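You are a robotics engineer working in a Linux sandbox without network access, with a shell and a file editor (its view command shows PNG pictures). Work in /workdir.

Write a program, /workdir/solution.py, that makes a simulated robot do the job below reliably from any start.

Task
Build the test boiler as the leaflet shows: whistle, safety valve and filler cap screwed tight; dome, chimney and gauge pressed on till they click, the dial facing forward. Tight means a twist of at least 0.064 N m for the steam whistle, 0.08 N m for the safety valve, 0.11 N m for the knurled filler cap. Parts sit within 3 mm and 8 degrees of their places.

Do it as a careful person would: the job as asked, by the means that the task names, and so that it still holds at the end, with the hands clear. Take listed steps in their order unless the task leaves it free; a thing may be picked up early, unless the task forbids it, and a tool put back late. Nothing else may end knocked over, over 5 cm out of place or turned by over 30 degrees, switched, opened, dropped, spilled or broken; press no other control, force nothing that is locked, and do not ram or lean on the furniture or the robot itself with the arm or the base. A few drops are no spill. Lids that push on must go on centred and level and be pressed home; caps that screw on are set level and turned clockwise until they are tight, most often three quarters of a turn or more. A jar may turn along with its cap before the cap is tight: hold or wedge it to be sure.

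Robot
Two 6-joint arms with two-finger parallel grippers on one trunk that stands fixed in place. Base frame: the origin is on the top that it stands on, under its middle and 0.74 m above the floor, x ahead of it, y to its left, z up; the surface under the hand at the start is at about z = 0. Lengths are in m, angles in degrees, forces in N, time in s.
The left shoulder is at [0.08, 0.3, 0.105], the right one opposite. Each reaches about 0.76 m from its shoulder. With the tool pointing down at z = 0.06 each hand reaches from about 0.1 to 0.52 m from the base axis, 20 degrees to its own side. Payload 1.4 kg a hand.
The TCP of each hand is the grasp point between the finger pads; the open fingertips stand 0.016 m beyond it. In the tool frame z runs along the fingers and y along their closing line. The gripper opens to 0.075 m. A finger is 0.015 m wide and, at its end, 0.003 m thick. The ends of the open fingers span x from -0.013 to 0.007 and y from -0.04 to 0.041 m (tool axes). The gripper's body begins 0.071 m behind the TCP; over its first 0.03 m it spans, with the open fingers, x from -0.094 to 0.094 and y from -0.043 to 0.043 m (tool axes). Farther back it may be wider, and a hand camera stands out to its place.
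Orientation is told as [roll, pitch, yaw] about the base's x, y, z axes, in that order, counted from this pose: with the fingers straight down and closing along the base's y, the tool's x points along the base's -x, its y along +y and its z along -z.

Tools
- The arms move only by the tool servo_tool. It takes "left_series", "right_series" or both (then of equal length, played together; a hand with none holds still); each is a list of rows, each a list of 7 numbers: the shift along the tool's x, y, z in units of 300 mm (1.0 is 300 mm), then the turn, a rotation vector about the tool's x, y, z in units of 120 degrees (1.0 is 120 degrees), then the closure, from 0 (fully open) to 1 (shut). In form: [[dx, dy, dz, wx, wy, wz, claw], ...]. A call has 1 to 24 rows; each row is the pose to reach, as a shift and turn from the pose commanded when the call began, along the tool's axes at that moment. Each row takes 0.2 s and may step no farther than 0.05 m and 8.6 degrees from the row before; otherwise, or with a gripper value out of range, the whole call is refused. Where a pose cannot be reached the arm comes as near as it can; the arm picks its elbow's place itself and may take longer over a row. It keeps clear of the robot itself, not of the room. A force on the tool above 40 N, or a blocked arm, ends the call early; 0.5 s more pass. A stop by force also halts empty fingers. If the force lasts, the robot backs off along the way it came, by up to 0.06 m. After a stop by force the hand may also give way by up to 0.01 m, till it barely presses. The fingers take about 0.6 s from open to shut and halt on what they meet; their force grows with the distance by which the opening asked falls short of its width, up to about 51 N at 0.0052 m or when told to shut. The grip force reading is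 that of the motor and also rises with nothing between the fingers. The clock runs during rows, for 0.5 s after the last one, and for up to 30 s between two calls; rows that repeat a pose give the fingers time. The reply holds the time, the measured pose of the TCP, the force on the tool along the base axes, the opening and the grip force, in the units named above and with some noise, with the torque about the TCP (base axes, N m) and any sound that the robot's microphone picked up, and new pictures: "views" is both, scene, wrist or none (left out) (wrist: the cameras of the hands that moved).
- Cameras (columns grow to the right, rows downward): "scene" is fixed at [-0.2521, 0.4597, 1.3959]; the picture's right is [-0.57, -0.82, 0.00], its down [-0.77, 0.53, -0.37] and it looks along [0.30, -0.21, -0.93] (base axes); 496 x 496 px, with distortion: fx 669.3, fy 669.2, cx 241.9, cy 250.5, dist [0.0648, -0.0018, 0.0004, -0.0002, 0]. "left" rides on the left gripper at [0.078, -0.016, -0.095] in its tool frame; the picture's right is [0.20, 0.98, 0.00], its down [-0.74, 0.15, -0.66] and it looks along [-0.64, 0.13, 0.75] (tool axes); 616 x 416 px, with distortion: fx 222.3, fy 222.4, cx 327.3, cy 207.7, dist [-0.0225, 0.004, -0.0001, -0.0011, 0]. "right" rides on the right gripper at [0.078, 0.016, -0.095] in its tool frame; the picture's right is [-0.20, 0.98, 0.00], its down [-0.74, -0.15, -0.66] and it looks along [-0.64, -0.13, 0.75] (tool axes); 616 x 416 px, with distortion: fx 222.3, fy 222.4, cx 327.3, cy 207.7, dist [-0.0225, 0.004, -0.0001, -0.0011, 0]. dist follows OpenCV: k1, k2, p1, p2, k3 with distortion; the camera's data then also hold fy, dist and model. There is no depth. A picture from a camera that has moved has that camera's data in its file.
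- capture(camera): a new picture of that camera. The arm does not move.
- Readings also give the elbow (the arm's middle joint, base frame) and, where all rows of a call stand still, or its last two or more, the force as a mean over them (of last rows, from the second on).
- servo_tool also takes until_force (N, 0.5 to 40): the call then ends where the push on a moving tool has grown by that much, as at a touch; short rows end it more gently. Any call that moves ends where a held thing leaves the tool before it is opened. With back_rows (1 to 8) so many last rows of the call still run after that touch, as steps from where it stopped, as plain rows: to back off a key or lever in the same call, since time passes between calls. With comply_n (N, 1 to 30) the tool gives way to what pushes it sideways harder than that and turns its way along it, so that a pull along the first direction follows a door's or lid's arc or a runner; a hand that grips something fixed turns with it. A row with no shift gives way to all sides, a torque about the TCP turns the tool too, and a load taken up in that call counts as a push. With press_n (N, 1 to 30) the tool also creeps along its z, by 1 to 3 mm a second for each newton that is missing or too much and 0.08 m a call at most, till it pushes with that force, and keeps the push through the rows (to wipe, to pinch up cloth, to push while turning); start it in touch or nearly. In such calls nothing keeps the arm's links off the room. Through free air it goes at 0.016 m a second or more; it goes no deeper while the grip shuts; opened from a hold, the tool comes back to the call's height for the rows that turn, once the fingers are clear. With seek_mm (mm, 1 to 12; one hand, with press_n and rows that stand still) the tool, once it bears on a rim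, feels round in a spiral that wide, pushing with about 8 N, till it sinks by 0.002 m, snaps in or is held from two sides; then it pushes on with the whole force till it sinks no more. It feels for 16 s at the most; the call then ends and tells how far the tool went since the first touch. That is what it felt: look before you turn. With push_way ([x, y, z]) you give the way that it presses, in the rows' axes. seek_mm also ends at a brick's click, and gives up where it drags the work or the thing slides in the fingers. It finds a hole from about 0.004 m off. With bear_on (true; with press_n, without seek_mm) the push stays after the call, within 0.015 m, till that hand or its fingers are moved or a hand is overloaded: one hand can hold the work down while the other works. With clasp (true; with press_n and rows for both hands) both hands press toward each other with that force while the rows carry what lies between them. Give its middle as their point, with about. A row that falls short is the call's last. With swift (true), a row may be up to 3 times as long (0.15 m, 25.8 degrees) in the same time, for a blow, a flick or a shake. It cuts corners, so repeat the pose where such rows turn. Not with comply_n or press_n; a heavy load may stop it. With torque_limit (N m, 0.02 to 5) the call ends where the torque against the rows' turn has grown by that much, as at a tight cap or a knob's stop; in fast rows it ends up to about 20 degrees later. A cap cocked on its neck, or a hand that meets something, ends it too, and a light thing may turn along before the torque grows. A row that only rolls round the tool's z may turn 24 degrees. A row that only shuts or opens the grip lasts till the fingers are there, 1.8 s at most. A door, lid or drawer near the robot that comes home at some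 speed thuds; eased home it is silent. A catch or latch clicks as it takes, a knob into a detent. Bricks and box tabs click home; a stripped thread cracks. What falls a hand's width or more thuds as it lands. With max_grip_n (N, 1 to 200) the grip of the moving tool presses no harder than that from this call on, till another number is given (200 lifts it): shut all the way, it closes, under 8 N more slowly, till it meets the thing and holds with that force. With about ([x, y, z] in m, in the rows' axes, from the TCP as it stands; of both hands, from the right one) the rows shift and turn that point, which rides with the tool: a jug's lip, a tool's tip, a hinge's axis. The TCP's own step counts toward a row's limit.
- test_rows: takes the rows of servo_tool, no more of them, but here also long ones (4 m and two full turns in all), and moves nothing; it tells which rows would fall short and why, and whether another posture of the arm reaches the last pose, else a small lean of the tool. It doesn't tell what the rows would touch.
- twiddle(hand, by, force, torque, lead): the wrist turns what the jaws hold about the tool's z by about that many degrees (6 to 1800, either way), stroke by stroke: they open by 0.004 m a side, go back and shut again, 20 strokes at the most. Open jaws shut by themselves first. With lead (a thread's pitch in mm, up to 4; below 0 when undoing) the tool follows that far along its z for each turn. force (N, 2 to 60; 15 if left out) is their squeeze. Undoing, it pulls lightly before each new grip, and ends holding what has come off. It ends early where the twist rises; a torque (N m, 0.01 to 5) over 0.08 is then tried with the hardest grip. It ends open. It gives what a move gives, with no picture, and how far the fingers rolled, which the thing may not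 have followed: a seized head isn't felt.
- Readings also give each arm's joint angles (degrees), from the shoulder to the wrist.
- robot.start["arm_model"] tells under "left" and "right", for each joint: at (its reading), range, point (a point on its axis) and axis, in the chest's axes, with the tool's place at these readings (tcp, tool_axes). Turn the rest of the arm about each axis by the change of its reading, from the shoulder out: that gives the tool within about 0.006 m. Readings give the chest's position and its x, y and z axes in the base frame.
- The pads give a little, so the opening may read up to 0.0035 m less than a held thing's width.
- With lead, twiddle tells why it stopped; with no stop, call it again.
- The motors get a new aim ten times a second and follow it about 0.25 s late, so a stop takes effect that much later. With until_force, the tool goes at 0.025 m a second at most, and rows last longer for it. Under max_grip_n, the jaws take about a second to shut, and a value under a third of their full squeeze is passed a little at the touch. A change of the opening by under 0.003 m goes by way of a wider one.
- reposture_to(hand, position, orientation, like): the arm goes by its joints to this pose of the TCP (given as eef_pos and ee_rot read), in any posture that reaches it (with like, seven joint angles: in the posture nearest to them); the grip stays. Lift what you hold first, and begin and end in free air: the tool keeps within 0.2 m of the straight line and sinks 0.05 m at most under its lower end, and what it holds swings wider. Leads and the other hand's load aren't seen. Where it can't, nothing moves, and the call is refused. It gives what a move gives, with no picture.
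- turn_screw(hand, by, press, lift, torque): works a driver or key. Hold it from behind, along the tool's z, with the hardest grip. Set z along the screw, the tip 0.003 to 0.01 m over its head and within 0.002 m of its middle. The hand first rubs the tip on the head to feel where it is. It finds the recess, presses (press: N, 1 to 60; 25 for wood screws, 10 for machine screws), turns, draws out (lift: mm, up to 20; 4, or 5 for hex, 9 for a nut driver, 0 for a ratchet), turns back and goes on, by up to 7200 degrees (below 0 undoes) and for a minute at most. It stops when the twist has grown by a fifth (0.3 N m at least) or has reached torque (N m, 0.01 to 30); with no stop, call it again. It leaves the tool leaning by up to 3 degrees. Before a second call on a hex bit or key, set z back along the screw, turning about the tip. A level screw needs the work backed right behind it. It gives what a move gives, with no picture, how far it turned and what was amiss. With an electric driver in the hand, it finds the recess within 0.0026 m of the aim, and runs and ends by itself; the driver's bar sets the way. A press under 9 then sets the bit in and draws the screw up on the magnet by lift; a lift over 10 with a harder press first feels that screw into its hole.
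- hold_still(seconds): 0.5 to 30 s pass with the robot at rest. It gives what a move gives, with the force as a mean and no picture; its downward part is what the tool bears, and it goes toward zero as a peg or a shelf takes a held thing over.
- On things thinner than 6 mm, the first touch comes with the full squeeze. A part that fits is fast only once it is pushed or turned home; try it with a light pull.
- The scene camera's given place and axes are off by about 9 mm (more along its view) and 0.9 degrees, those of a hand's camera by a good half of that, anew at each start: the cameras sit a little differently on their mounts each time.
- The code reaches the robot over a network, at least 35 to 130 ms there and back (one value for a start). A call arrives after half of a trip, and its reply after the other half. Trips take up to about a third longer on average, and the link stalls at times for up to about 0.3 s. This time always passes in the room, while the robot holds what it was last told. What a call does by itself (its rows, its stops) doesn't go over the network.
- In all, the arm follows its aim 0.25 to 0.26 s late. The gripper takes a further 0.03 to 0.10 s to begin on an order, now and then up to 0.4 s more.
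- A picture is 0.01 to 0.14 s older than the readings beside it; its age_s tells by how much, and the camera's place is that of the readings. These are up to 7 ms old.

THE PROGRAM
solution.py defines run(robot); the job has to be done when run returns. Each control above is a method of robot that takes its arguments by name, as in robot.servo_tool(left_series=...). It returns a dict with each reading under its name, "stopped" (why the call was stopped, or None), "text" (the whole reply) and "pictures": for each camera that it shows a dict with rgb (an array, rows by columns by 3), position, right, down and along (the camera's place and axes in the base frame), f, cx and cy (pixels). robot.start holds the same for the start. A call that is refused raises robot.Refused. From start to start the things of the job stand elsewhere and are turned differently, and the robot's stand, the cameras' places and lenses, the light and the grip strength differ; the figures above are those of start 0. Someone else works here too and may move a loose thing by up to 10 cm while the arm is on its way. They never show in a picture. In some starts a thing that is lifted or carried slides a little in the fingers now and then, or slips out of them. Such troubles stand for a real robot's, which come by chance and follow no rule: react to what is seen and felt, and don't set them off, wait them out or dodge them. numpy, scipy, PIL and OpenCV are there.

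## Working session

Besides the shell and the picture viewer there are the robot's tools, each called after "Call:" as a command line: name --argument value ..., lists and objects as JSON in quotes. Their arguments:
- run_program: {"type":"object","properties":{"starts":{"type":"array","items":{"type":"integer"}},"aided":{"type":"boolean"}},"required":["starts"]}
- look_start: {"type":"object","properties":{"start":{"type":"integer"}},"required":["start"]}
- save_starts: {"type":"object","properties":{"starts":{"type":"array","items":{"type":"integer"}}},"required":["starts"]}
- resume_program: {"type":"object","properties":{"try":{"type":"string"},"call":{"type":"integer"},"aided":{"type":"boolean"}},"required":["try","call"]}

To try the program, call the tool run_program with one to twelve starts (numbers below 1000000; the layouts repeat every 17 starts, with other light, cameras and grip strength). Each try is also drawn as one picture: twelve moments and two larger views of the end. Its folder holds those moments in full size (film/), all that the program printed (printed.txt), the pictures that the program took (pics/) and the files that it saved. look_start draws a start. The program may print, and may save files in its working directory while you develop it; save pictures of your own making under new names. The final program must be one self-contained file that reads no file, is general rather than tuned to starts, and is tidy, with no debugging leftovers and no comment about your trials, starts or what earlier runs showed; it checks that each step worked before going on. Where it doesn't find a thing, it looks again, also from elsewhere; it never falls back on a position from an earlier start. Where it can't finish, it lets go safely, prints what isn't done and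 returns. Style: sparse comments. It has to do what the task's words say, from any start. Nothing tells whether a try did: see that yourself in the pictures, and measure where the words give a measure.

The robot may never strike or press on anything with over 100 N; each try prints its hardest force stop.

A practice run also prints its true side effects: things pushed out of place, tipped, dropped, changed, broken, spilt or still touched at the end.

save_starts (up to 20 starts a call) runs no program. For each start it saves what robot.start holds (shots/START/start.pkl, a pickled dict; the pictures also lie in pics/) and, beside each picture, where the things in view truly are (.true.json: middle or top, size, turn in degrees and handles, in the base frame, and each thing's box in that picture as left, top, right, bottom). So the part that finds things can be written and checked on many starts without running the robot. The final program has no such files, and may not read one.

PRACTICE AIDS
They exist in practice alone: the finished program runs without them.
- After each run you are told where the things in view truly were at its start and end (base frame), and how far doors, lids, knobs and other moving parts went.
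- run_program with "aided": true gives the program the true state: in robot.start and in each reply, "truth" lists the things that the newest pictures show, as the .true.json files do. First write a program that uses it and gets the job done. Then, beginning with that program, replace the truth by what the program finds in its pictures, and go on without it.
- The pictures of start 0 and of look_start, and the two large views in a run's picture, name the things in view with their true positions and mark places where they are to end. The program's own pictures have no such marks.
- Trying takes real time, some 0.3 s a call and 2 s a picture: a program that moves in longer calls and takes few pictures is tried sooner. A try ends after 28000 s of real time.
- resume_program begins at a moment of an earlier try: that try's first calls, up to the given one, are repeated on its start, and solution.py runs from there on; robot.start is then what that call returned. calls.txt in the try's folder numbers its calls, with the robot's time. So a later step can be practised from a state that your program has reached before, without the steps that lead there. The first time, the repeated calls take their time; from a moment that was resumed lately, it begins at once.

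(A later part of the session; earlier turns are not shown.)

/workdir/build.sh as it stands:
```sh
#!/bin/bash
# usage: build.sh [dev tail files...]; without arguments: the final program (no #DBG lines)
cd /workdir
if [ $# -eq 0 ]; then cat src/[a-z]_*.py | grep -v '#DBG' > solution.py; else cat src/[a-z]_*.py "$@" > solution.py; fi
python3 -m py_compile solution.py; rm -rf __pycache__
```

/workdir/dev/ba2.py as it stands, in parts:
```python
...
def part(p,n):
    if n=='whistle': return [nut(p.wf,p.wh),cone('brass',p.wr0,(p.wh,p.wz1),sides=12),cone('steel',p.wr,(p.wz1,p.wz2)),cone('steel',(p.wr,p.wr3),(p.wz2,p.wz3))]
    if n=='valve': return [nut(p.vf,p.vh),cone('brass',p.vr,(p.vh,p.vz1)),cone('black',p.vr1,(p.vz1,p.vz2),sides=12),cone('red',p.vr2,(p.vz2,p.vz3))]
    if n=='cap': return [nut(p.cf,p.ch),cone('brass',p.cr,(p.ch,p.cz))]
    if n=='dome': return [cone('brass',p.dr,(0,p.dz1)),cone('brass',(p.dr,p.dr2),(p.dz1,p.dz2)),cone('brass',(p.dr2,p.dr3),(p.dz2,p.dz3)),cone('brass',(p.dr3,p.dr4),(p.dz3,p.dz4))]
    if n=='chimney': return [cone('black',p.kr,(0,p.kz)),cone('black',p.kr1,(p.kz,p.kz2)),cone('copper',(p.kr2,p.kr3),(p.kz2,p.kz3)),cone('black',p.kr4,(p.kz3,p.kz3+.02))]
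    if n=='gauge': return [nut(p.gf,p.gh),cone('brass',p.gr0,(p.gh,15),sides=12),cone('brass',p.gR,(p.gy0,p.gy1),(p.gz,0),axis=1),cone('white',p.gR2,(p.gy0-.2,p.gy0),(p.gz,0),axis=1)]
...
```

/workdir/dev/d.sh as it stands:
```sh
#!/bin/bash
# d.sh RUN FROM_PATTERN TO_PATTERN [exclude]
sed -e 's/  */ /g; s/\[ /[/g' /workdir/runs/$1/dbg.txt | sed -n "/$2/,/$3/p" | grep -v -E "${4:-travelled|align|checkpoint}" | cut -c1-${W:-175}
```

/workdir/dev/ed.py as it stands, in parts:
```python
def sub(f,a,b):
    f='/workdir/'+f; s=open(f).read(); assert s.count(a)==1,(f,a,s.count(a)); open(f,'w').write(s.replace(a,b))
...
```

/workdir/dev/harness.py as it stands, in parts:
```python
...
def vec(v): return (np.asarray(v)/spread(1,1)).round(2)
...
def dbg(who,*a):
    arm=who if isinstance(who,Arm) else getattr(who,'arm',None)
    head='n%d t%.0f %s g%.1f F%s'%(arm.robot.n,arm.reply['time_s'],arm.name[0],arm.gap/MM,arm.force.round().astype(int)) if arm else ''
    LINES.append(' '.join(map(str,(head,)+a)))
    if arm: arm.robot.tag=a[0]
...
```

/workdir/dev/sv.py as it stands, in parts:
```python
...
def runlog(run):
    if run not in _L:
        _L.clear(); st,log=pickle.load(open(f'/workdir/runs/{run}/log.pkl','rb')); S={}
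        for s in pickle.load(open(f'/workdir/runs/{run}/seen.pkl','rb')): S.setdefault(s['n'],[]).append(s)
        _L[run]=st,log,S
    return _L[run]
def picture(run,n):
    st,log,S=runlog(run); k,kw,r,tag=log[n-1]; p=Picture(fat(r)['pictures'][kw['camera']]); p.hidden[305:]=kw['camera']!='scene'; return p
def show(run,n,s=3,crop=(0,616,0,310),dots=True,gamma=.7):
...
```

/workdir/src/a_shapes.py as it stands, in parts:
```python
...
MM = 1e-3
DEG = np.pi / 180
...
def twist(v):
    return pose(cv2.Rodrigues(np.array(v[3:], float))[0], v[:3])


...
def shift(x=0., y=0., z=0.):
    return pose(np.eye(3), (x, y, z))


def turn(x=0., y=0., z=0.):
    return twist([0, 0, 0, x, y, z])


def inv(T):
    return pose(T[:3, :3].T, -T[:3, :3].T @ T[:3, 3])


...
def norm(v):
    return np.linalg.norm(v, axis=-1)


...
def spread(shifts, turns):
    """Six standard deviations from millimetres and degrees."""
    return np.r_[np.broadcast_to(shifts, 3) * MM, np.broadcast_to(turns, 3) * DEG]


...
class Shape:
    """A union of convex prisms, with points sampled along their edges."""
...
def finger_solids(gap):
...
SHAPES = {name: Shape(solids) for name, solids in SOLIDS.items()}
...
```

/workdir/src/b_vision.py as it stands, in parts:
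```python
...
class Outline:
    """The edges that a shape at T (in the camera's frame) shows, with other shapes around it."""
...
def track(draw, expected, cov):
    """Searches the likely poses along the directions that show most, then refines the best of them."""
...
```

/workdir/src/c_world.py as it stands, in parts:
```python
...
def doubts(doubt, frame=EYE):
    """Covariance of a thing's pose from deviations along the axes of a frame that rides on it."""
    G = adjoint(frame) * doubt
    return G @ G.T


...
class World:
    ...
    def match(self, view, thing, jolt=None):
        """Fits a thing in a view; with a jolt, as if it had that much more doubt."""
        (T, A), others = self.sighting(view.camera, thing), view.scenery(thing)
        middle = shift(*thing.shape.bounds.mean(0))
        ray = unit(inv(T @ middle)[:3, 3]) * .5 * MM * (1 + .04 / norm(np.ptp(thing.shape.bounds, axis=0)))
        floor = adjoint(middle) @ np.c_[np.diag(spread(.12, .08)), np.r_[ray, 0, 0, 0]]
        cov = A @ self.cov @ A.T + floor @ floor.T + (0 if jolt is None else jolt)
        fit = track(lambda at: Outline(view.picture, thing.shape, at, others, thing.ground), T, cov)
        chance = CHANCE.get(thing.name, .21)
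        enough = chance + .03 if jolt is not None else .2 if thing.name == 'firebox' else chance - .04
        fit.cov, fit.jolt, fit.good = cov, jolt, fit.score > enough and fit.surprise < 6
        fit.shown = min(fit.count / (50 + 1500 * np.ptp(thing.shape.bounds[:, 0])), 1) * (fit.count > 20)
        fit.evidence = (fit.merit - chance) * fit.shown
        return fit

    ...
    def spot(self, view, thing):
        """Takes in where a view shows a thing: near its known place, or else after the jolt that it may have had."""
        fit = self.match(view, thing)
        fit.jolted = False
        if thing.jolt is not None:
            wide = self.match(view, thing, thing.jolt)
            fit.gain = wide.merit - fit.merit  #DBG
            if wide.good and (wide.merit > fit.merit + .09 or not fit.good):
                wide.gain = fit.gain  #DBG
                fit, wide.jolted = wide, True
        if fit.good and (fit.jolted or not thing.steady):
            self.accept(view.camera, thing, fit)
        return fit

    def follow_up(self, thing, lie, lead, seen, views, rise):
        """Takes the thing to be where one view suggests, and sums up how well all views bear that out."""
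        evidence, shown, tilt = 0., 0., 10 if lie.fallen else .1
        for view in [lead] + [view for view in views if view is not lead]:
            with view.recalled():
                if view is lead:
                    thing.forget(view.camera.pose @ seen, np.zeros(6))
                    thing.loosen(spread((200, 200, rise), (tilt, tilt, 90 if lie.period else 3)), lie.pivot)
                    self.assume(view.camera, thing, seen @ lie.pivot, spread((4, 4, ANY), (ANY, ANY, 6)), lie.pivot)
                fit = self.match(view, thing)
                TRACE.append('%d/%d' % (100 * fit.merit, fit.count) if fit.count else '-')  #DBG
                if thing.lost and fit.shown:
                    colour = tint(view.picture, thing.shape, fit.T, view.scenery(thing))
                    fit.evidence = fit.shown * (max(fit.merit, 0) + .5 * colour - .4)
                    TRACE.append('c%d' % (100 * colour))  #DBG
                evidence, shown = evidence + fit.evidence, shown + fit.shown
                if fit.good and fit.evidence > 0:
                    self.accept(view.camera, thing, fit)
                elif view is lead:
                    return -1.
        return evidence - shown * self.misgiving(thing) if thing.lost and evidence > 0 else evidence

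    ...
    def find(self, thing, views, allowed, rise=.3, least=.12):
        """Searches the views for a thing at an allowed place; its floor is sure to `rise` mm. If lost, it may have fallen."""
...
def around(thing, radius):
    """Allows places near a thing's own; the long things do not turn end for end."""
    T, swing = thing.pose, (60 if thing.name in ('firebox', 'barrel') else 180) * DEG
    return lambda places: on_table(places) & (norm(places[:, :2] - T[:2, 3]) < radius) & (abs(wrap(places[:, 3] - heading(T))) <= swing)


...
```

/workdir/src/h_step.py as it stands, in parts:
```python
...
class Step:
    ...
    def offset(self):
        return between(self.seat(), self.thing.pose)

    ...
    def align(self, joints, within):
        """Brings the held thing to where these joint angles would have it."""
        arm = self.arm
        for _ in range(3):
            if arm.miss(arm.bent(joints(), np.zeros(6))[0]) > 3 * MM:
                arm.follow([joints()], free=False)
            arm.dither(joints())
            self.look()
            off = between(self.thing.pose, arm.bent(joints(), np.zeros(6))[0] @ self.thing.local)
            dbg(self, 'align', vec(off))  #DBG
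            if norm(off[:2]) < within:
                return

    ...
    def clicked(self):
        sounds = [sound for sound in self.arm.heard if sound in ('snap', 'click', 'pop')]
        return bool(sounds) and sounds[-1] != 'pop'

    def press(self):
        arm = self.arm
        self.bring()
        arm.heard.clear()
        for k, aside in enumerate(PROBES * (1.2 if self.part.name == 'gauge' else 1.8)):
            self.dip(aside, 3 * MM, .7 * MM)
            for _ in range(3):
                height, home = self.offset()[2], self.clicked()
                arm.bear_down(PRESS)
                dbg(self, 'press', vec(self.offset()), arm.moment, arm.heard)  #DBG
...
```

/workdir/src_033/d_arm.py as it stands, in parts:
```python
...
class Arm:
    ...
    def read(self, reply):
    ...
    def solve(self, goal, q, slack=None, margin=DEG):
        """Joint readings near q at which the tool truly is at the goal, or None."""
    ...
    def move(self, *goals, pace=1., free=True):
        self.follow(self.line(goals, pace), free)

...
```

```bash
cd /workdir; W=190 dev/d.sh 035_start124 'DROPTEST whistle' 'DROPTEST barrel' 'travelled|checkpoint|align|lead' | head -60; echo; W=190 dev/d.sh 035_start124 'DROPTEST whistle' 'DROPTEST barrel' 'travelled|checkpoint|align' | grep 'lead valve' | head; cat runs/035_start124/printed.txt
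```

```text
n64 t153 r g47.3 F[0 2 2] DROPTEST whistle 17
n70 t192 r g30.6 F[2 -2 1] sight [0.44 n184 s0.2 g0.00] [0.19 4.92 40.52 -0.73 0.51 0.49] err[-5.3 3.5 0.3] tilt0
n72 t196 r g30.6 F[0 0 1] sight [0.46 n207 s0.9 g0.00] [-0.47 1.61 12.96 -0.45 -0.44 0.07] err[-5.1 3.5 0.3] tilt0
n74 t198 r g30.6 F[0 0 2] sight [0.48 n223 s0.6 g0.03] [0.58 -0.26 -0.84 0.1 -0.05 0.11] err[-4.9 3.5 0.2] tilt0
n74 t198 r g30.6 F[0 0 2] orient [0.48 0.46 0.52 0.59 0.57 0.5 ] -25.47
n76 t200 r g10.4 F[-1 0 4] held [0.54 n157 s0.4] [0.51 -0.05 -1.08 -0.05 -0.06 0.41] err[-4.7 3.6 0.2] tilt0 swell 0.005
n78 t203 r g10.4 F[-1 0 -3] lifted [0.49 n157 s0.6 g0.03] [0.51 -0.05 -1.08 -0.05 -0.06 0.41] err[-4.3 3.6 -0.2] tilt0
n81 t207 r g22.6 F[0 -1 -2] STOP []
n96 t246 r g28.7 F[2 -1 1] FOUND whistle [251 -378 8] yaw 75 tilt 90 TRUE [262 -376 7] yaw -104.0 tilt 92 z [-0.005, 0.018]
n96 t246 r g28.7 F[2 -1 1] RIGHT whistle lean 9>10 roll 90
n100 t264 r g29.6 F[0 0 2] TROUBLE moved: valve
n100 t264 r g29.6 F[0 0 2] NOW whistle [252 -378 8] yaw 75 tilt 90 TRUE [262 -376 7] yaw -104.0 tilt 92 z [-0.005, 0.018]
n100 t264 r g29.6 F[0 0 2] RIGHT whistle lean 9>10 roll 90
n104 t273 r g29.6 F[3 0 0] sight [0.24 n190 s0.3 g0.00] [8.17 0.35 48.83 -0.11 -0.48 0.03] err[-9.4 -1.7 1.7] tilt92
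n106 t276 r g29.6 F[1 1 1] sight [0.19 n194 s1.3 g0.00] [0.91 -0. 15.73 -0.06 -0.17 0.02] err[-9.9 -2. 1. ] tilt92
n108 t278 r g29.6 F[0 1 2] sight [0.15 n199 s0.9 g0.03 BAD] [-0.9 0.08 0.5 -0.05 -0.09 -0. ] err[-9.9 -2. 1. ] tilt92
n108 t278 r g29.6 F[0 1 2] TROUBLE the whistle is not where it was
n122 t315 r g29.6 F[2 0 1] NOW whistle [249 -380 9] yaw 74 tilt 88 TRUE [262 -376 7] yaw -104.0 tilt 92 z [-0.005, 0.018]
n122 t315 r g29.6 F[2 0 1] RIGHT whistle lean 11>10 roll 90
n126 t335 r g29.6 F[1 0 1] sight [0.21 n185 s1.0 g0.01] [8.69 0.86 45.3 -0.23 0.91 -0.01] err[-12. -4.8 1.9] tilt92
n128 t338 r g29.6 F[2 0 1] sight [0.19 n194 s0.6 g-0.00] [3.61 0.17 16.05 0.1 0.07 -0.12] err[-11.8 -5. 1.6] tilt92
n130 t340 r g29.6 F[1 0 1] sight [0.15 n199 s0.6 g0.04 BAD] [0.12 -0.55 0.81 -0.04 0.07 0.11] err[-11.8 -5. 1.6] tilt92
n130 t340 r g29.6 F[1 0 1] TROUBLE the whistle is not where it was
n144 t375 r g29.6 F[3 -2 2] NOW whistle [249 -383 8] yaw 75 tilt 89 TRUE [262 -376 7] yaw -104.0 tilt 92 z [-0.005, 0.018]
n144 t375 r g29.6 F[3 -2 2] RIGHT whistle lean 10>10 roll 90
n148 t390 r g29.6 F[1 0 2] sight [0.25 n191 s0.4 g-0.00] [10.37 2.1 45.48 -0.57 0.21 0.23] err[-12.2 -6.6 0.9] tilt92
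n150 t394 r g29.6 F[1 1 1] sight [0.18 n196 s0.4 g0.00] [2.12 0.51 14.8 -0.09 0.11 -0.02] err[-12.1 -6.7 0.8] tilt92
n152 t396 r g29.6 F[-1 0 1] sight [0.13 n201 s1.1 g0.05 BAD] [0.24 -0.48 -0.31 -0.06 0.3 0.12] err[-12.1 -6.7 0.8] tilt92
n152 t396 r g29.6 F[-1 0 1] TROUBLE the whistle is not where it was
n166 t432 r g29.6 F[3 0 1] NOW whistle [248 -383 8] yaw 76 tilt 90 TRUE [262 -376 7] yaw -104.0 tilt 92 z [-0.005, 0.018]
n166 t432 r g29.6 F[3 0 1] RIGHT whistle lean 9>10 roll 90
n170 t451 r g29.6 F[0 1 1] sight [0.23 n185 s0.3 g0.01] [6.65 1.9 50.63 -0.32 -0.03 0.43] err[-13.4 -7. 1.1] tilt92
n172 t454 r g29.6 F[0 1 2] sight [0.17 n196 s0.7 g0.01] [2.68 0.73 14.63 -0.06 0.12 0.15] err[-13.3 -7. 1. ] tilt92
n174 t456 r g29.6 F[-1 0 2] sight [0.13 n200 s0.5 g0.05 BAD] [0.49 -0.3 -0.11 0.02 -0.22 0.1 ] err[-13.3 -7. 1. ] tilt92
n174 t456 r g29.6 F[-1 0 2] TROUBLE the whistle is not where it was
n188 t493 r g29.6 F[1 -1 1] NOW whistle [248 -383 9] yaw 75 tilt 89 TRUE [262 -376 7] yaw -104.0 tilt 92 z [-0.005, 0.018]
n188 t493 r g29.6 F[1 -1 1] RIGHT whistle lean 10>10 roll 90
n192 t511 r g29.6 F[0 1 0] sight [0.22 n183 s0.5 g0.00] [6.09 1.15 45.08 -0.54 -0.1 0.2 ] err[-13.6 -7.3 1.6] tilt92
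n194 t514 r g29.6 F[0 1 1] sight [0.18 n194 s0.6 g0.00] [1.35 1.77 16.28 -0.36 -0.18 -0.01] err[-13.4 -7.3 1.3] tilt92
n196 t516 r g29.6 F[0 -2 1] sight [0.14 n199 s0.9 g0.05 BAD] [-0.69 -0.01 0.29 -0.04 -0.13 0.04] err[-13.4 -7.3 1.3] tilt92
n196 t516 r g29.6 F[0 -2 1] TROUBLE the whistle is not where it was
n210 t547 r g29.6 F[3 0 1] NOW whistle [248 -385 9] yaw 73 tilt 88 TRUE [262 -376 7] yaw -104.0 tilt 92 z [-0.005, 0.018]
n210 t547 r g29.6 F[3 0 1] DROPTEST barrel 13

 lead valve 0.34 U [136 -486 21] yaw -102 tilt 0 ev 0.29 49/98
 lead valve 0.16 U [165 -368 21] yaw -92 tilt 0 ev -1.00 4/154
 lead valve 0.16 U [112 -411 21] yaw -130 tilt 0 ev -1.00 8/177
 lead valve 0.17 U [131 -488 21] yaw -108 tilt 0 ev 0.29 50/97
 lead valve 0.15 U [139 -464 21] yaw -106 tilt 0 ev -1.00 9/172
 lead valve 0.19 U [131 -490 21] yaw -108 tilt 0 ev 0.30 50/106
 lead valve 0.16 U [138 -468 21] yaw -106 tilt 0 ev -1.00 8/184
 lead valve 0.11 U [234 -519 21] yaw -71 tilt 0 ev -1.00 6/183
n64 t153 r g47.3 F[0 2 2] FOUND burner [159  80  13] yaw 95 tilt 0 TRUE [158  77  12] yaw -83.0 tilt 0 z [0.004, 0.02]
n96 t246 r g28.7 F[ 2 -1  1] FOUND whistle [ 251 -378    8] yaw 75 tilt 90 TRUE [ 262 -376    7] yaw -104.0 tilt 92 z [-0.005, 0.018]
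moved: valve
n100 t264 r g29.6 F[0 0 2] NOW whistle [ 252 -378    8] yaw 75 tilt 90 TRUE [ 262 -376    7] yaw -104.0 tilt 92 z [-0.005, 0.018]
the whistle is not where it was
n122 t315 r g29.6 F[2 0 1] NOW whistle [ 249 -380    9] yaw 74 tilt 88 TRUE [ 262 -376    7] yaw -104.0 tilt 92 z [-0.005, 0.018]
the whistle is not where it was
n144 t375 r g29.6 F[ 3 -2  2] NOW whistle [ 249 -383    8] yaw 75 tilt 89 TRUE [ 262 -376    7] yaw -104.0 tilt 92 z [-0.005, 0.018]
the whistle is not where it was
n166 t432 r g29.6 F[3 0 1] NOW whistle [ 248 -383    8] yaw 76 tilt 90 TRUE [ 262 -376    7] yaw -104.0 tilt 92 z [-0.005, 0.018]
the whistle is not where it was
n188 t493 r g29.6 F[ 1 -1  1] NOW whistle [ 248 -383    9] yaw 75 tilt 89 TRUE [ 262 -376    7] yaw -104.0 tilt 92 z [-0.005, 0.018]
the whistle is not where it was
n210 t547 r g29.6 F[3 0 1] NOW whistle [ 248 -385    9] yaw 73 tilt 88 TRUE [ 262 -376    7] yaw -104.0 tilt 92 z [-0.005, 0.018]
n246 t652 r g74.6 F[1 3 2] FOUND barrel [212  66  42] yaw -101 tilt 0 TRUE [213  75  42] yaw -100.0 tilt 0 z [0.004, 0.08]
```

```bash
cd /workdir; cat runs/035_start132/printed.txt; W=190 dev/d.sh 035_start132 'DROPTEST burner' 'FOUND' 'travelled|checkpoint|align' | awk '/lead/{split($0,a,"ev "); split(a[2],b," "); if (b[1]>0.05) print; next}{print}' | head -40; grep -n 'lead valve' runs/035_start132/dbg.txt | sed 's/  */ /g' | cut -c1-170 | head -12
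```

```text
n63 t140 l g47.4 F[ 2 -1  1] FOUND burner [173 212  11] yaw 92 tilt 177 TRUE [111 331  15] yaw 59.0 tilt 90 z [0.0, 0.03]
FAILED burner Hopeless('the burner has fallen where no arm can set it up')
FAILED dome Trouble('moved: valve')
n121 t409 l g74.7 F[2 1 2] FOUND barrel [238 337  60] yaw -143 tilt 35 TRUE [272 333  61] yaw -146.0 tilt 17 z [-0.006, 0.128]
n162 t548 l g73.6 F[1 3 2] NOW barrel [190 500  48] yaw 118 tilt 6 TRUE [229 499  48] yaw 116.0 tilt 6 z [0.002, 0.094]
n29 t18 l g75.0 F[1 0 0] DROPTEST burner 18
 lead barrel 0.40 U [192 497 43] yaw -88 tilt 0 ev 0.22 42/1181
n37 t72 l g48.1 F[0 0 1] sight [0.53 n660 s0.7 g0.00] [-1.14 -2.42 37.6 0.3 -1.36 0.5 ] err[-13. 3. 1.] tilt0
n39 t79 l g48.1 F[0 0 2] sight [0.50 n712 s1.9 g0.02] [2.37 -0.46 14.53 -0.15 0.23 0.14] err[-13.8 2.8 0.9] tilt0
n41 t81 l g48.1 F[1 -1 1] sight [0.52 n733 s1.4 g-0.00] [0.77 -0.78 0.15 -0.06 -0.26 0.13] err[-13.7 2.7 0.9] tilt0
n43 t84 l g29.4 F[1 1 5] held [0.54 n692 s1.1] [0.65 0.01 -0.11 -0.04 -0.77 -0.01] err[-13.1 2.6 0.8] tilt0 swell 0.008
n45 t87 l g29.4 F[-1 1 -3] lifted [0.50 n692 s1.1 g-0.06] [0.65 0.01 -0.11 -0.04 -0.77 -0.01] err[-12. 3.7 2. ] tilt0
n48 t92 l g41.4 F[1 0 -1] STOP []
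 lead burner 0.46 L60 [227 280 31] yaw 92 tilt 61 ev 0.06 54/361 c21 - 23/598 c24 old2
 lead burner 0.38 L60 [228 214 32] yaw 92 tilt 61 ev 0.18 53/375 c20 - - old1
 lead burner 0.24 L120 [189 210 11] yaw 91 tilt 156 ev 0.23 36/424 c9 - - 47/255 c23 69/146 c36 old10
 lead burner 0.18 L180 [173 212 11] yaw 92 tilt 177 ev 0.53 68/298 c10 - - 51/411 c21 70/360 c21 old10
n63 t140 l g47.4 F[2 -1 1] FOUND burner [173 212 11] yaw 92 tilt 177 TRUE [111 331 15] yaw 59.0 tilt 90 z [0.0, 0.03]
27: lead valve 0.87 U [ 137 -101 21] yaw -47 tilt 0 ev 0.59 47/125 - - - 52/198 - - -
171: lead valve 0.35 U [132 -99 21] yaw 158 tilt 0 ev 0.34 54/81
```

```bash
cd /workdir; cat dev/sv.py | head -40; cat dev/ed.py; export OMP_NUM_THREADS=1; cat > /tmp/g1.py <<'E'
exec(open('/workdir/dev/sv.py').read())
st,log,S=runlog('035_start124')
for s in S:
    if s['name']=='whistle' and s['n'] in (104,106,108,130,196):
        pic=picture('035_start124',s['n']); others=[(SHAPES[k],T) for k,T in s['poses'].items() if k!='whistle']+[(Shape(finger_solids(s['gap']/MM)),inv(s['local']))]
        out=[]
        for g in ('tray','table'):
          for flip in (0,1):
            T=s['T']@(shift(z=.019)@turn(x=np.pi*flip)@shift(z=-.019))
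            f=track(lambda at:Outline(pic,SHAPES['whistle'],at,others,g),T,doubts(spread(3,(5,5,5)),shift(z=.019))); out.append('%s%d %.2f'%(g,flip,f.score))
        print(s['n'],out)
E
python3 /tmp/g1.py
```

```text
# seen viewer: pictures of a run with the filter's poses as recorded in seen.pkl
exec(open('/workdir/dev/sfit.py').read())
_L={}
def runlog(run):
    if run not in _L:
        _L.clear(); st,log=pickle.load(open(f'/workdir/runs/{run}/log.pkl','rb')); S={}
        for s in pickle.load(open(f'/workdir/runs/{run}/seen.pkl','rb')): S.setdefault(s['n'],[]).append(s)
        _L[run]=st,log,S
    return _L[run]
def picture(run,n):
    st,log,S=runlog(run); k,kw,r,tag=log[n-1]; p=Picture(fat(r)['pictures'][kw['camera']]); p.hidden[305:]=kw['camera']!='scene'; return p
def show(run,n,s=3,crop=(0,616,0,310),dots=True,gamma=.7):
    st,log,S=runlog(run); pic=picture(run,n)
    im=cv2.resize((255*(pic.rgb[...,::-1]/255.)**gamma).astype(np.uint8),None,fx=s,fy=s,interpolation=cv2.INTER_CUBIC)
    if dots and n in S:
        v=S[n][-1]; items=[(SHAPES[k],T) for k,T in v['poses'].items()]+[(Shape(finger_solids(v['gap']/MM)),inv(v['local']))]
        fit={w['name']:w['T'] for w in S[n]}
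        for k,(name,(m,T)) in enumerate(zip(list(v['poses'])+['f'],items)):
            o=Outline(pic,m,fit.get(name,T),items[:k]+items[k+1:])
            for p in ((o.pixels[::2]+.5)*s-.5).round().astype(int): im[p[1]:p[1]+1+(s>3),p[0]:p[0]+1+(s>3)]=(0,255,0)
    return im[crop[2]*s:crop[3]*s,crop[0]*s:crop[1]*s]
def sub(f,a,b):
    f='/workdir/'+f; s=open(f).read(); assert s.count(a)==1,(f,a,s.count(a)); open(f,'w').write(s.replace(a,b))
def cut(f,a,b,new):
    f='/workdir/'+f; s=open(f).read(); assert s.count(a)==1,(f,a,s.count(a)); i=s.index(a); j=s.index(b,i+1) if b else len(s); open(f,'w').write(s[:i]+new+s[j:])Traceback (most recent call last):
  File "/tmp/g1.py", line 4, in <module>
    if s['name']=='whistle' and s['n'] in (104,106,108,130,196):
       ~^^^^^^^^
TypeError: 'int' object is not subscriptable
```

```bash
cd /workdir; export OMP_NUM_THREADS=1; sed -i 's/^for s in S:/for s in sum(S.values(),[]):/' /tmp/g1.py; cat >> /tmp/g1.py <<'E'
cv2.imwrite('/workdir/v/m3.png',np.hstack([show('035_start124',n,4,(230,400,130,290),d) for n,d in ((108,False),(108,True))]))
E
python3 /tmp/g1.py
```

```text
104 ['tray0 0.24', 'tray1 0.09', 'table0 0.24', 'table1 0.07']
106 ['tray0 0.18', 'tray1 0.09', 'table0 0.19', 'table1 0.08']
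108 ['tray0 0.17', 'tray1 0.11', 'table0 0.17', 'table1 0.09']
130 ['tray0 0.18', 'tray1 0.13', 'table0 0.17', 'table1 0.08']
196 ['tray0 0.19', 'tray1 0.13', 'table0 0.19', 'table1 0.07']
```

View /workdir/v/m3.png

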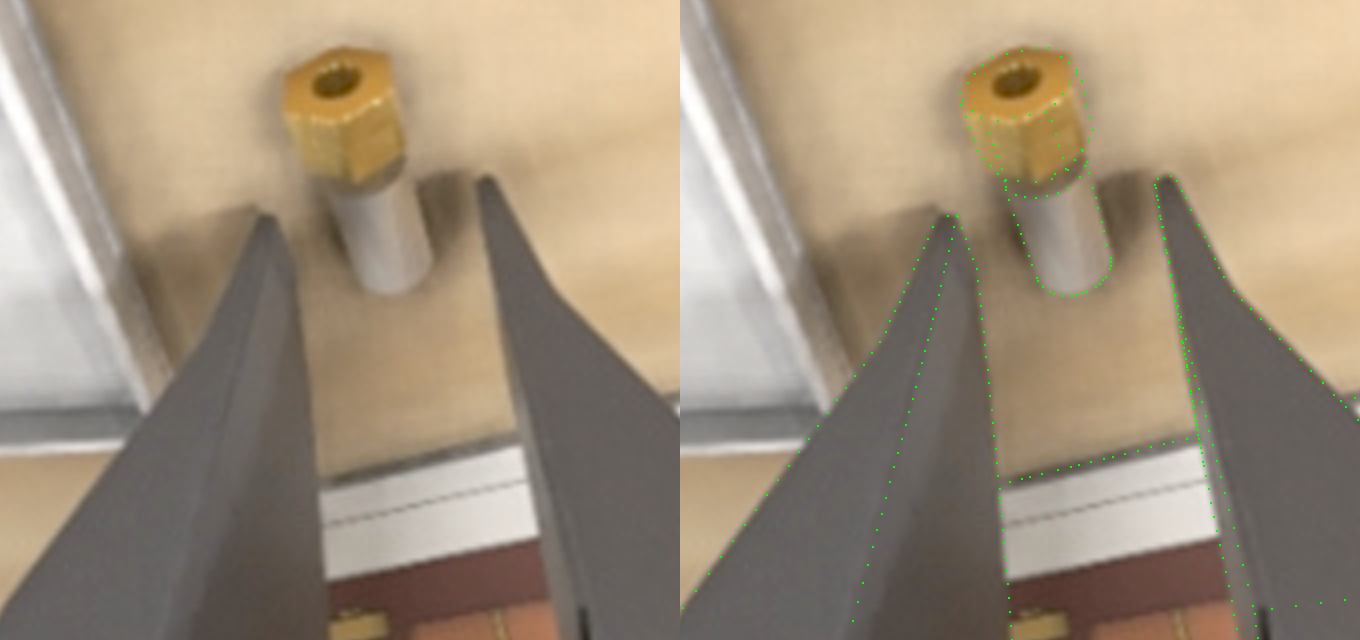

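```bash
cd /workdir; python3 - <<'E'
import re,glob
for f in sorted(glob.glob('runs/035_*/dbg.txt')):
    best=None
    for l in open(f):
        l=re.sub(r'\s+',' ',l).replace('[ ','[')
        if l.startswith(' lead') and ' c' in l:
            ev=float(l.split('ev ')[1].split()[0])
            if best is None or ev>best[0]: best=(ev,l)
        if (' FOUND ' in l or ' NOW ' in l) and best:
            print(f[14:17],best[1][5:150].strip(),'|',l.split('TRUE')[1][:40]); best=None
E
```

```text
119 burner 0.34 U [335 444 8] yaw -160 tilt 0 ev 2.34 64/523 c77 53/345 c66 55/350 c64 54/326 c67 47/371 c61 old2 |  [341 434 8] yaw -162.0 tilt 0 z [0.0, 0
119 valve 0.67 L90 [110 -70 12] yaw 153 tilt 90 ev 1.77 63/115 c37 64/119 c38 63/98 c34 61/127 c39 67/79 c30 old1 |  [117 -71 12] yaw 64.0 tilt 92 z [0.003,
119 valve 0.58 L90 [134 -83 12] yaw -76 tilt 92 ev 1.05 50/132 c38 52/199 c42 55/108 c33 55/127 c38 56/74 c32 old4 |  [139 -85 12] yaw -167.0 tilt 93 z [0.00
119 valve 0.91 U [164 -56 21] yaw 144 tilt 0 ev 1.88 65/100 c31 60/145 c51 59/122 c44 60/143 c50 54/58 c22 old1 |  [172 -59 20] yaw -169.0 tilt 0 z [0.004
119 barrel 0.35 L80 [208 393 39] yaw -177 tilt 96 ev 0.63 48/997 c54 45/938 c52 45/957 c67 old4 |  [223 387 39] yaw -179.0 tilt 95 z [0.0,
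124 burner 0.33 U [159 80 13] yaw 95 tilt 0 ev 1.28 50/454 c70 40/400 c75 39/415 c75 8/20 17/324 c73 old1 |  [158 77 12] yaw -83.0 tilt 0 z [0.004, 
124 whistle 0.55 L110 [251 -378 8] yaw 75 tilt 90 ev 0.74 18/132 c68 28/126 c66 29/117 c69 37/74 c59 28/114 c68 old1 |  [262 -376 7] yaw -104.0 tilt 92 z [-0.0
124 whistle 0.57 L90 [249 -380 9] yaw 74 tilt 88 ev 0.45 16/186 c67 21/134 c69 25/112 c66 24/133 c69 22/121 c67 old1 |  [262 -376 7] yaw -104.0 tilt 92 z [-0.0
124 whistle 0.57 L90 [249 -383 8] yaw 75 tilt 89 ev 0.71 23/186 c69 26/129 c70 27/112 c66 27/128 c70 24/114 c69 old1 |  [262 -376 7] yaw -104.0 tilt 92 z [-0.0
124 whistle 0.56 L90 [248 -383 8] yaw 76 tilt 90 ev 0.67 22/184 c70 26/128 c70 31/112 c66 26/129 c69 21/114 c68 old1 |  [262 -376 7] yaw -104.0 tilt 92 z [-0.0
124 whistle 0.54 L90 [248 -383 9] yaw 75 tilt 89 ev 0.69 30/112 c66 22/189 c69 26/131 c68 24/128 c69 25/119 c67 old1 |  [262 -376 7] yaw -104.0 tilt 92 z [-0.0
124 whistle 0.57 L90 [248 -385 9] yaw 73 tilt 88 ev 0.45 16/189 c66 22/134 c69 23/112 c66 26/133 c70 22/118 c68 old1 |  [262 -376 7] yaw -104.0 tilt 92 z [-0.0
124 barrel 0.42 U [212 66 42] yaw -101 tilt 0 ev 1.15 32/1207 c58 31/1118 c55 33/1101 c58 47/891 c53 44/667 c61 old3 |  [213 75 42] yaw -100.0 tilt 0 z [0.004,
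125 chimney 0.93 U [229 -102 41] yaw 43 tilt 0 ev 1.50 56/459 - - - 64/342 53/321 - 60/204 |  [35 495 8] yaw 33.0 tilt 0 z [0.0, 0.01
125 cap 0.95 U [186 -140 16] yaw 40 tilt 0 ev 1.65 63/91 c25 61/96 c44 70/40 c52 59/67 c43 57/86 c27 old0 |  [175 -141 14] yaw -88.0 tilt 0 z [0.004
125 barrel 0.31 L-80 [358 377 27] yaw -98 tilt 100 ev 1.17 42/886 c73 46/737 c73 52/628 c82 old1 |  [346 376 28] yaw -99.0 tilt 99 z [-0.00
129 chimney 0.89 U [223 -531 41] yaw -71 tilt 0 ev 0.85 50/343 - - - - - 46/230 50/217 |  [117 76 12] yaw -83.0 tilt 180 z [0.004
129 gauge 0.67 L90 [219 -367 8] yaw 12 tilt 92 ev 0.46 40/163 c52 - - 25/183 c62 39/151 c52 old1 |  [211 -374 8] yaw 11.0 tilt 95 z [-0.003
129 gauge 0.73 L90 [218 -598 12] yaw -81 tilt 94 ev 0.39 40/148 c55 44/181 c52 27/171 c52 39/71 c49 25/171 c52 old4 |  [202 -600 12] yaw -82.0 tilt 95 z [0.00
129 gauge 0.73 U [187 -495 27] yaw 117 tilt 0 ev 1.01 44/173 c43 36/128 c35 48/154 c51 41/172 c43 30/126 c34 old1 |  [176 -498 27] yaw 119.0 tilt 0 z [0.004
129 barrel 0.60 L-80 [329 -15 29] yaw -111 tilt 81 ev 1.26 35/1053 c74 33/1071 c73 46/734 c66 44/577 c72 44/980 c79 old1 |  [329 -22 28] yaw -113.0 tilt 81 z [-0.0
132 chimney 1.00 U [215 -99 41] yaw 41 tilt 0 ev 1.86 67/422 - - - 74/364 60/392 - 67/205 |  [111 331 15] yaw 59.0 tilt 90 z [0.0, 0
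132 barrel 0.20 L40 [238 337 60] yaw -143 tilt 35 ev 0.42 18/1281 c56 26/1023 c62 28/1076 c54 28/1823 c56 30/1454 c59 old1 |  [272 333 61] yaw -146.0 tilt 17 z [-0.0
132 barrel 0.49 L0 [190 500 48] yaw 118 tilt 6 ev 1.52 42/1149 c62 46/1381 c64 41/1455 c66 54/1208 c65 40/1512 c65 old2 |  [229 499 48] yaw 116.0 tilt 6 z [0.002,
```

```bash
cd /workdir; rm -rf src_035; cp -r src src_035; python3 - <<'E'
exec(open('/workdir/dev/ed.py').read())
sub('src/c_world.py',"""        enough = chance + .03 if jolt is not None else .2 if thing.name == 'firebox' else chance - .04
""","""        enough = chance + .03 if jolt is not None else .2 if thing.name == 'firebox' else chance - .04
        enough -= .07 * (thing.fallen and not thing.lost and jolt is None)
""")
sub('src/c_world.py',"fit.shown * (max(fit.merit, 0) + .5 * colour - .4)","fit.shown * (np.clip(fit.merit, 0, 1.8 * colour) + .5 * colour - .4)")
sub('src/c_world.py',"""        fit = self.match(view, thing)
        if fit.shown > .6 and fit.merit < .5:
            if self.find(thing, [view], around(thing, .14), 2, max(fit.evidence, 0) + .13):
                return True
""","""        fit, before = self.match(view, thing), thing.middle
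        if fit.shown > .6 and fit.merit < .5 and not thing.fallen:
            if self.find(thing, [view], around(thing, .14), 2, max(fit.evidence, 0) + .13):
                return True
""")
sub('src/h_step.py',"""    def press(self):
""","""    def straighten(self):
        \"\"\"Stands the fitting upright on its stud, as far as the arm can, for the shoulder has tilted it.\"\"\"
        arm, tilt = self.arm, self.offset() * [0, 0, 0, 1, 1, 0]
        for share in (1, .6) if norm(tilt) > 2.5 * DEG else ():
            goal = self.thing.pose @ twist(-share * tilt) @ inv(self.thing.local)
            if arm.solve(goal, arm.q) is not None:
                arm.move(goal, pace=.3, free=False)
                dbg(self, 'straightened', share, vec(self.offset()), arm.heard)  #DBG
                return

    def press(self):
""")
sub('src/h_step.py',"""            for _ in range(3):
                height, home = self.offset()[2], self.clicked()
""","""            for _ in range(3):
                if not self.clicked() and self.offset()[2] < .45 * self.part.depth:
                    self.straighten()
                height, home = self.offset()[2], self.clicked()
""")
E
sed -n '/def recheck/,/return False/p' src/c_world.py; grep -n "lead valve\|lead whistle\|lead cap" runs/033_*/dbg.txt | awk -F: '$2>60' | sed 's/  */ /g' | cut -c1-140 | head -20; grep -c "moved" runs/03[23]_*/printed.txt
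```

```text
    def recheck(self, view, thing):
        """Takes in a view of a loose thing, searching all around if it matches poorly. Tells whether it has been moved."""
        fit, before = self.match(view, thing), thing.middle
        if fit.shown > .6 and fit.merit < .5 and not thing.fallen:
            if self.find(thing, [view], around(thing, .14), 2, max(fit.evidence, 0) + .13):
                return True
        if fit.good and fit.evidence > .05:
            self.accept(view.camera, thing, fit)
        return False
runs/033_start107/dbg.txt:80: lead whistle 0.69 [ 162. -425. -100.] ev 0.33 54/177
runs/033_start107/dbg.txt:81: lead whistle 0.18 [ 260. -421. -41.] ev -1.00 15/196
runs/033_start107/dbg.txt:82: lead whistle 0.15 [ 162. -424. -100.] ev 0.29 50/178
runs/033_start95/dbg.txt:96: lead valve 0.77 [ 144. -530. -96.] ev 0.20 41/147
runs/033_start95/dbg.txt:97: lead valve 0.26 [ 143. -549. -96.] ev -1.00 15/135
runs/033_start95/dbg.txt:98: lead valve 0.22 [ 145. -528. -96.] ev 0.08 28/148
runs/033_start95/dbg.txt:99: lead whistle 0.67 [ 150. -464. -97.] ev 0.20 41/178
runs/033_start95/dbg.txt:100: lead whistle 0.26 [ 65. -394. -176.] ev -1.00 9/236
runs/033_start95/dbg.txt:101: lead whistle 0.20 [ 96. -394. -174.] ev -1.00 7/226
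runs/033_start95/dbg.txt:102: lead cap 0.88 [ 139. -597. -95.] ev 0.23 48/72
runs/033_start95/dbg.txt:103: lead cap 0.40 [ 140. -591. -95.] ev 0.08 29/73
runs/033_start95/dbg.txt:104: lead cap 0.23 [ 138. -603. -95.] ev 0.22 47/71
runs/033_start95/dbg.txt:159: lead valve 0.83 [ 147. -529. -98.] ev 0.26 46/181
runs/033_start95/dbg.txt:160: lead valve 0.24 [ 147. -528. -97.] ev 0.16 37/182
runs/033_start95/dbg.txt:161: lead valve 0.18 [ 145. -550. -98.] ev -1.00 11/173
runs/033_start95/dbg.txt:162: lead cap 0.89 [ 142. -596. -96.] ev 0.25 45/84
runs/033_start95/dbg.txt:163: lead cap 0.37 [ 142. -593. -96.] ev 0.14 34/86
runs/033_start95/dbg.txt:164: lead cap 0.31 [ 142. -599. -97.] ev 0.26 47/83
runs/033_start95/dbg.txt:180: lead cap 0.38 [ 143. -586. -87.] ev 0.11 32/81
runs/033_start95/dbg.txt:181: lead cap 0.20 [ 91. -511. -95.] ev -1.00 8/106
runs/032_start76/printed.txt:0
runs/032_start77/printed.txt:0
runs/032_start78/printed.txt:0
runs/032_start79/printed.txt:0
runs/032_start80/printed.txt:0
runs/032_start82/printed.txt:0
runs/032_start85/printed.txt:0
runs/032_start87/printed.txt:1
runs/032_start90/printed.txt:0
runs/032_start92/printed.txt:0
runs/033_start100/printed.txt:0
runs/033_start107/printed.txt:0
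runs/033_start109/printed.txt:0
runs/033_start95/printed.txt:0
runs/033_start96/printed.txt:0
runs/033_start97/printed.txt:0
```

```bash
cd /workdir; python3 - <<'E'
exec(open('/workdir/dev/ed.py').read())
sub('src/c_world.py',"        fit, before = self.match(view, thing), thing.middle\n","        fit = self.match(view, thing)\n")
E
df -h /workdir | tail -1; free -m; for d in runs/032_* runs/033_* runs/035_*; do echo $d $(stat -c %y $d/surveyed.ck $d/dbg.txt 2>/dev/null | cut -c12-16); done; du -sh runs; cat dev/dry.py | head -60
```

```text
/dev/vda        252G   22G   60G  27% /
               total        used        free      shared  buff/cache   available
Mem:            3984         340        3339          13         543        3643
Swap:              0           0           0
runs/032_start76 17:36 18:18
runs/032_start77 17:37 18:15
runs/032_start78 17:38 18:51
runs/032_start79 17:36 18:24
runs/032_start80 17:37 18:49
runs/032_start82 17:37 18:15
runs/032_start85 17:38 18:15
runs/032_start87 17:37 18:23
runs/032_start90 17:36 18:33
runs/032_start92 17:38 19:04
runs/033_start100 19:26 20:04
runs/033_start107 19:26 20:02
runs/033_start109 19:26 19:30
runs/033_start95 19:26 20:05
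runs/033_start96 19:26 20:08
runs/033_start97 19:26 20:02
runs/035_start109 22:31 23:19
runs/035_start119 22:52
runs/035_start124 22:56
runs/035_start125 22:47
runs/035_start129 22:58
runs/035_start132 22:59
20G	runs
# ideal robot stub: checks the built program for reach and python errors (no real pictures). usage: dry.py START[:fault,fault] ...
import sys,pickle,copy,os,json,types,numpy as np
exec(open('/workdir/solution.py').read())
CUR={}; FAULTS=[]
def fault(k):
    k=k+'@'+CUR['step'].part.name if 'step' in CUR else k
    if k in FAULTS: FAULTS.remove(k); return True
_init=Step.__init__
def _i(s,*a,**k): _init(s,*a,**k); CUR.update(step=s,strokes=0)
Step.__init__=_i
def _match(s,view,thing,jolt=None):
    bad='step' in CUR and thing is CUR['step'].thing and jolt is None and (fault('held') if thing.steady else fault('unseen'))
    if bad: CUR['bad']=1
    elif jolt is not None and CUR.pop('bad',0): bad=True
    return types.SimpleNamespace(score=.5,count=100,surprise=1,good=not bad,merit=.6,shown=1,evidence=.3,T=EYE)
World.match=_match
World.accept=lambda *a:None
def _find(s,thing,views,allowed,rise=.3,least=.12):
    T=CUR['rb'].true(thing.name) if thing.name in CUR['rb'].truth else CUR['default'][thing.name]
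    thing.forget(T,spread((2,2,.3),(.1,.1,1))); s.things[thing.name]=thing; thing.lost=False; return True
World.find=_find
_spy=Spy.__init__
def _sp(s,r): _spy(s,r); CUR['rb']=s
Spy.__init__=_sp
Spy.dump=lambda s:None
slim=lambda r,dt:None
Arm.orient=lambda s,t:t.spin(.3)
_stroke=Step.stroke
def _s(s,a):
    if CUR['strokes']>3 and fault('stop'): CUR['halt']=1
    _stroke(s,a); CUR['strokes']+=a; return .4 if CUR['strokes']>1440*DEG else .05
Step.stroke=_s
_bring=Step.bring
def _b(s):
    if fault('slip'): CUR['slip']=1
    _bring(s)
Step.bring=_b
_lg=Step.let_go
def _l(s):
    s.arm.push=np.array([0,0,s.part.weight]); s.arm.move(s.target(0),free=False); _lg(s)
Step.let_go=_l
_dip=Step.dip
def _d(s,aside,*a):
    _dip(s,aside,*a)
    if aside[1]>.003: s.arm.move(s.target(s.part.depth-.0005,aside),free=False); return 0.
    s.arm.move(s.target(s.part.depth-.004,aside),free=False); return -.004
Step.dip=_d
Arm.strain=lambda s,q:np.zeros(6)
save=lambda *a:None
class Refused(Exception): pass
class Rb:
    Refused=Refused
    def __init__(s,i):
        T={}
        if int(i)>33:
            s.start,log=pickle.load(open('/workdir/runs/031_start%s/log.pkl'%i,'rb'))
            for r in [s.start]+[l[2] for l in log]:
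                for t in r.get('truth') or []: T[t['name']]=t
        else:
            s.start=pickle.load(open('/workdir/shots/%s/start.pkl'%i,'rb'))
```

```bash
cd /workdir; export OMP_NUM_THREADS=1; ./build.sh dev/harness.py; (time python3 dev/dry.py 62 63:slip@gauge) 2>&1 | tail -12 | cut -c1-200; (nohup sh -c 'for i in $(seq 1 200); do echo $(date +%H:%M) $(free -m | awk "/Mem/{print \$7}"); sleep 60; done' > /tmp/mem.log 2>&1 &)
```

```text
the boiler is built
62 t942 pics 122 cpu 47 ['corner [1 1] 10', 'corner [1 1] 10', 'sweep 27 107 187', 'sweep 62 92 202', 'sweep 47 77 107'] | []
the gauge has slipped out of the fingers
the boiler is built
63:slip@gauge t1015 pics 146 cpu 62 ['corner [1 1] 10', 'corner [1 1] 10', 'sweep 57 137 217', 'sweep 62 92 202', 'sweep 47 77 107'] | ['gauge [ 0. 0. 40.1 0. 180. 0. ] 0 relay', 'gauge [ 0. 0. 40.1 0

real	1m51.008s
user	1m50.300s
sys	0m0.143s
```

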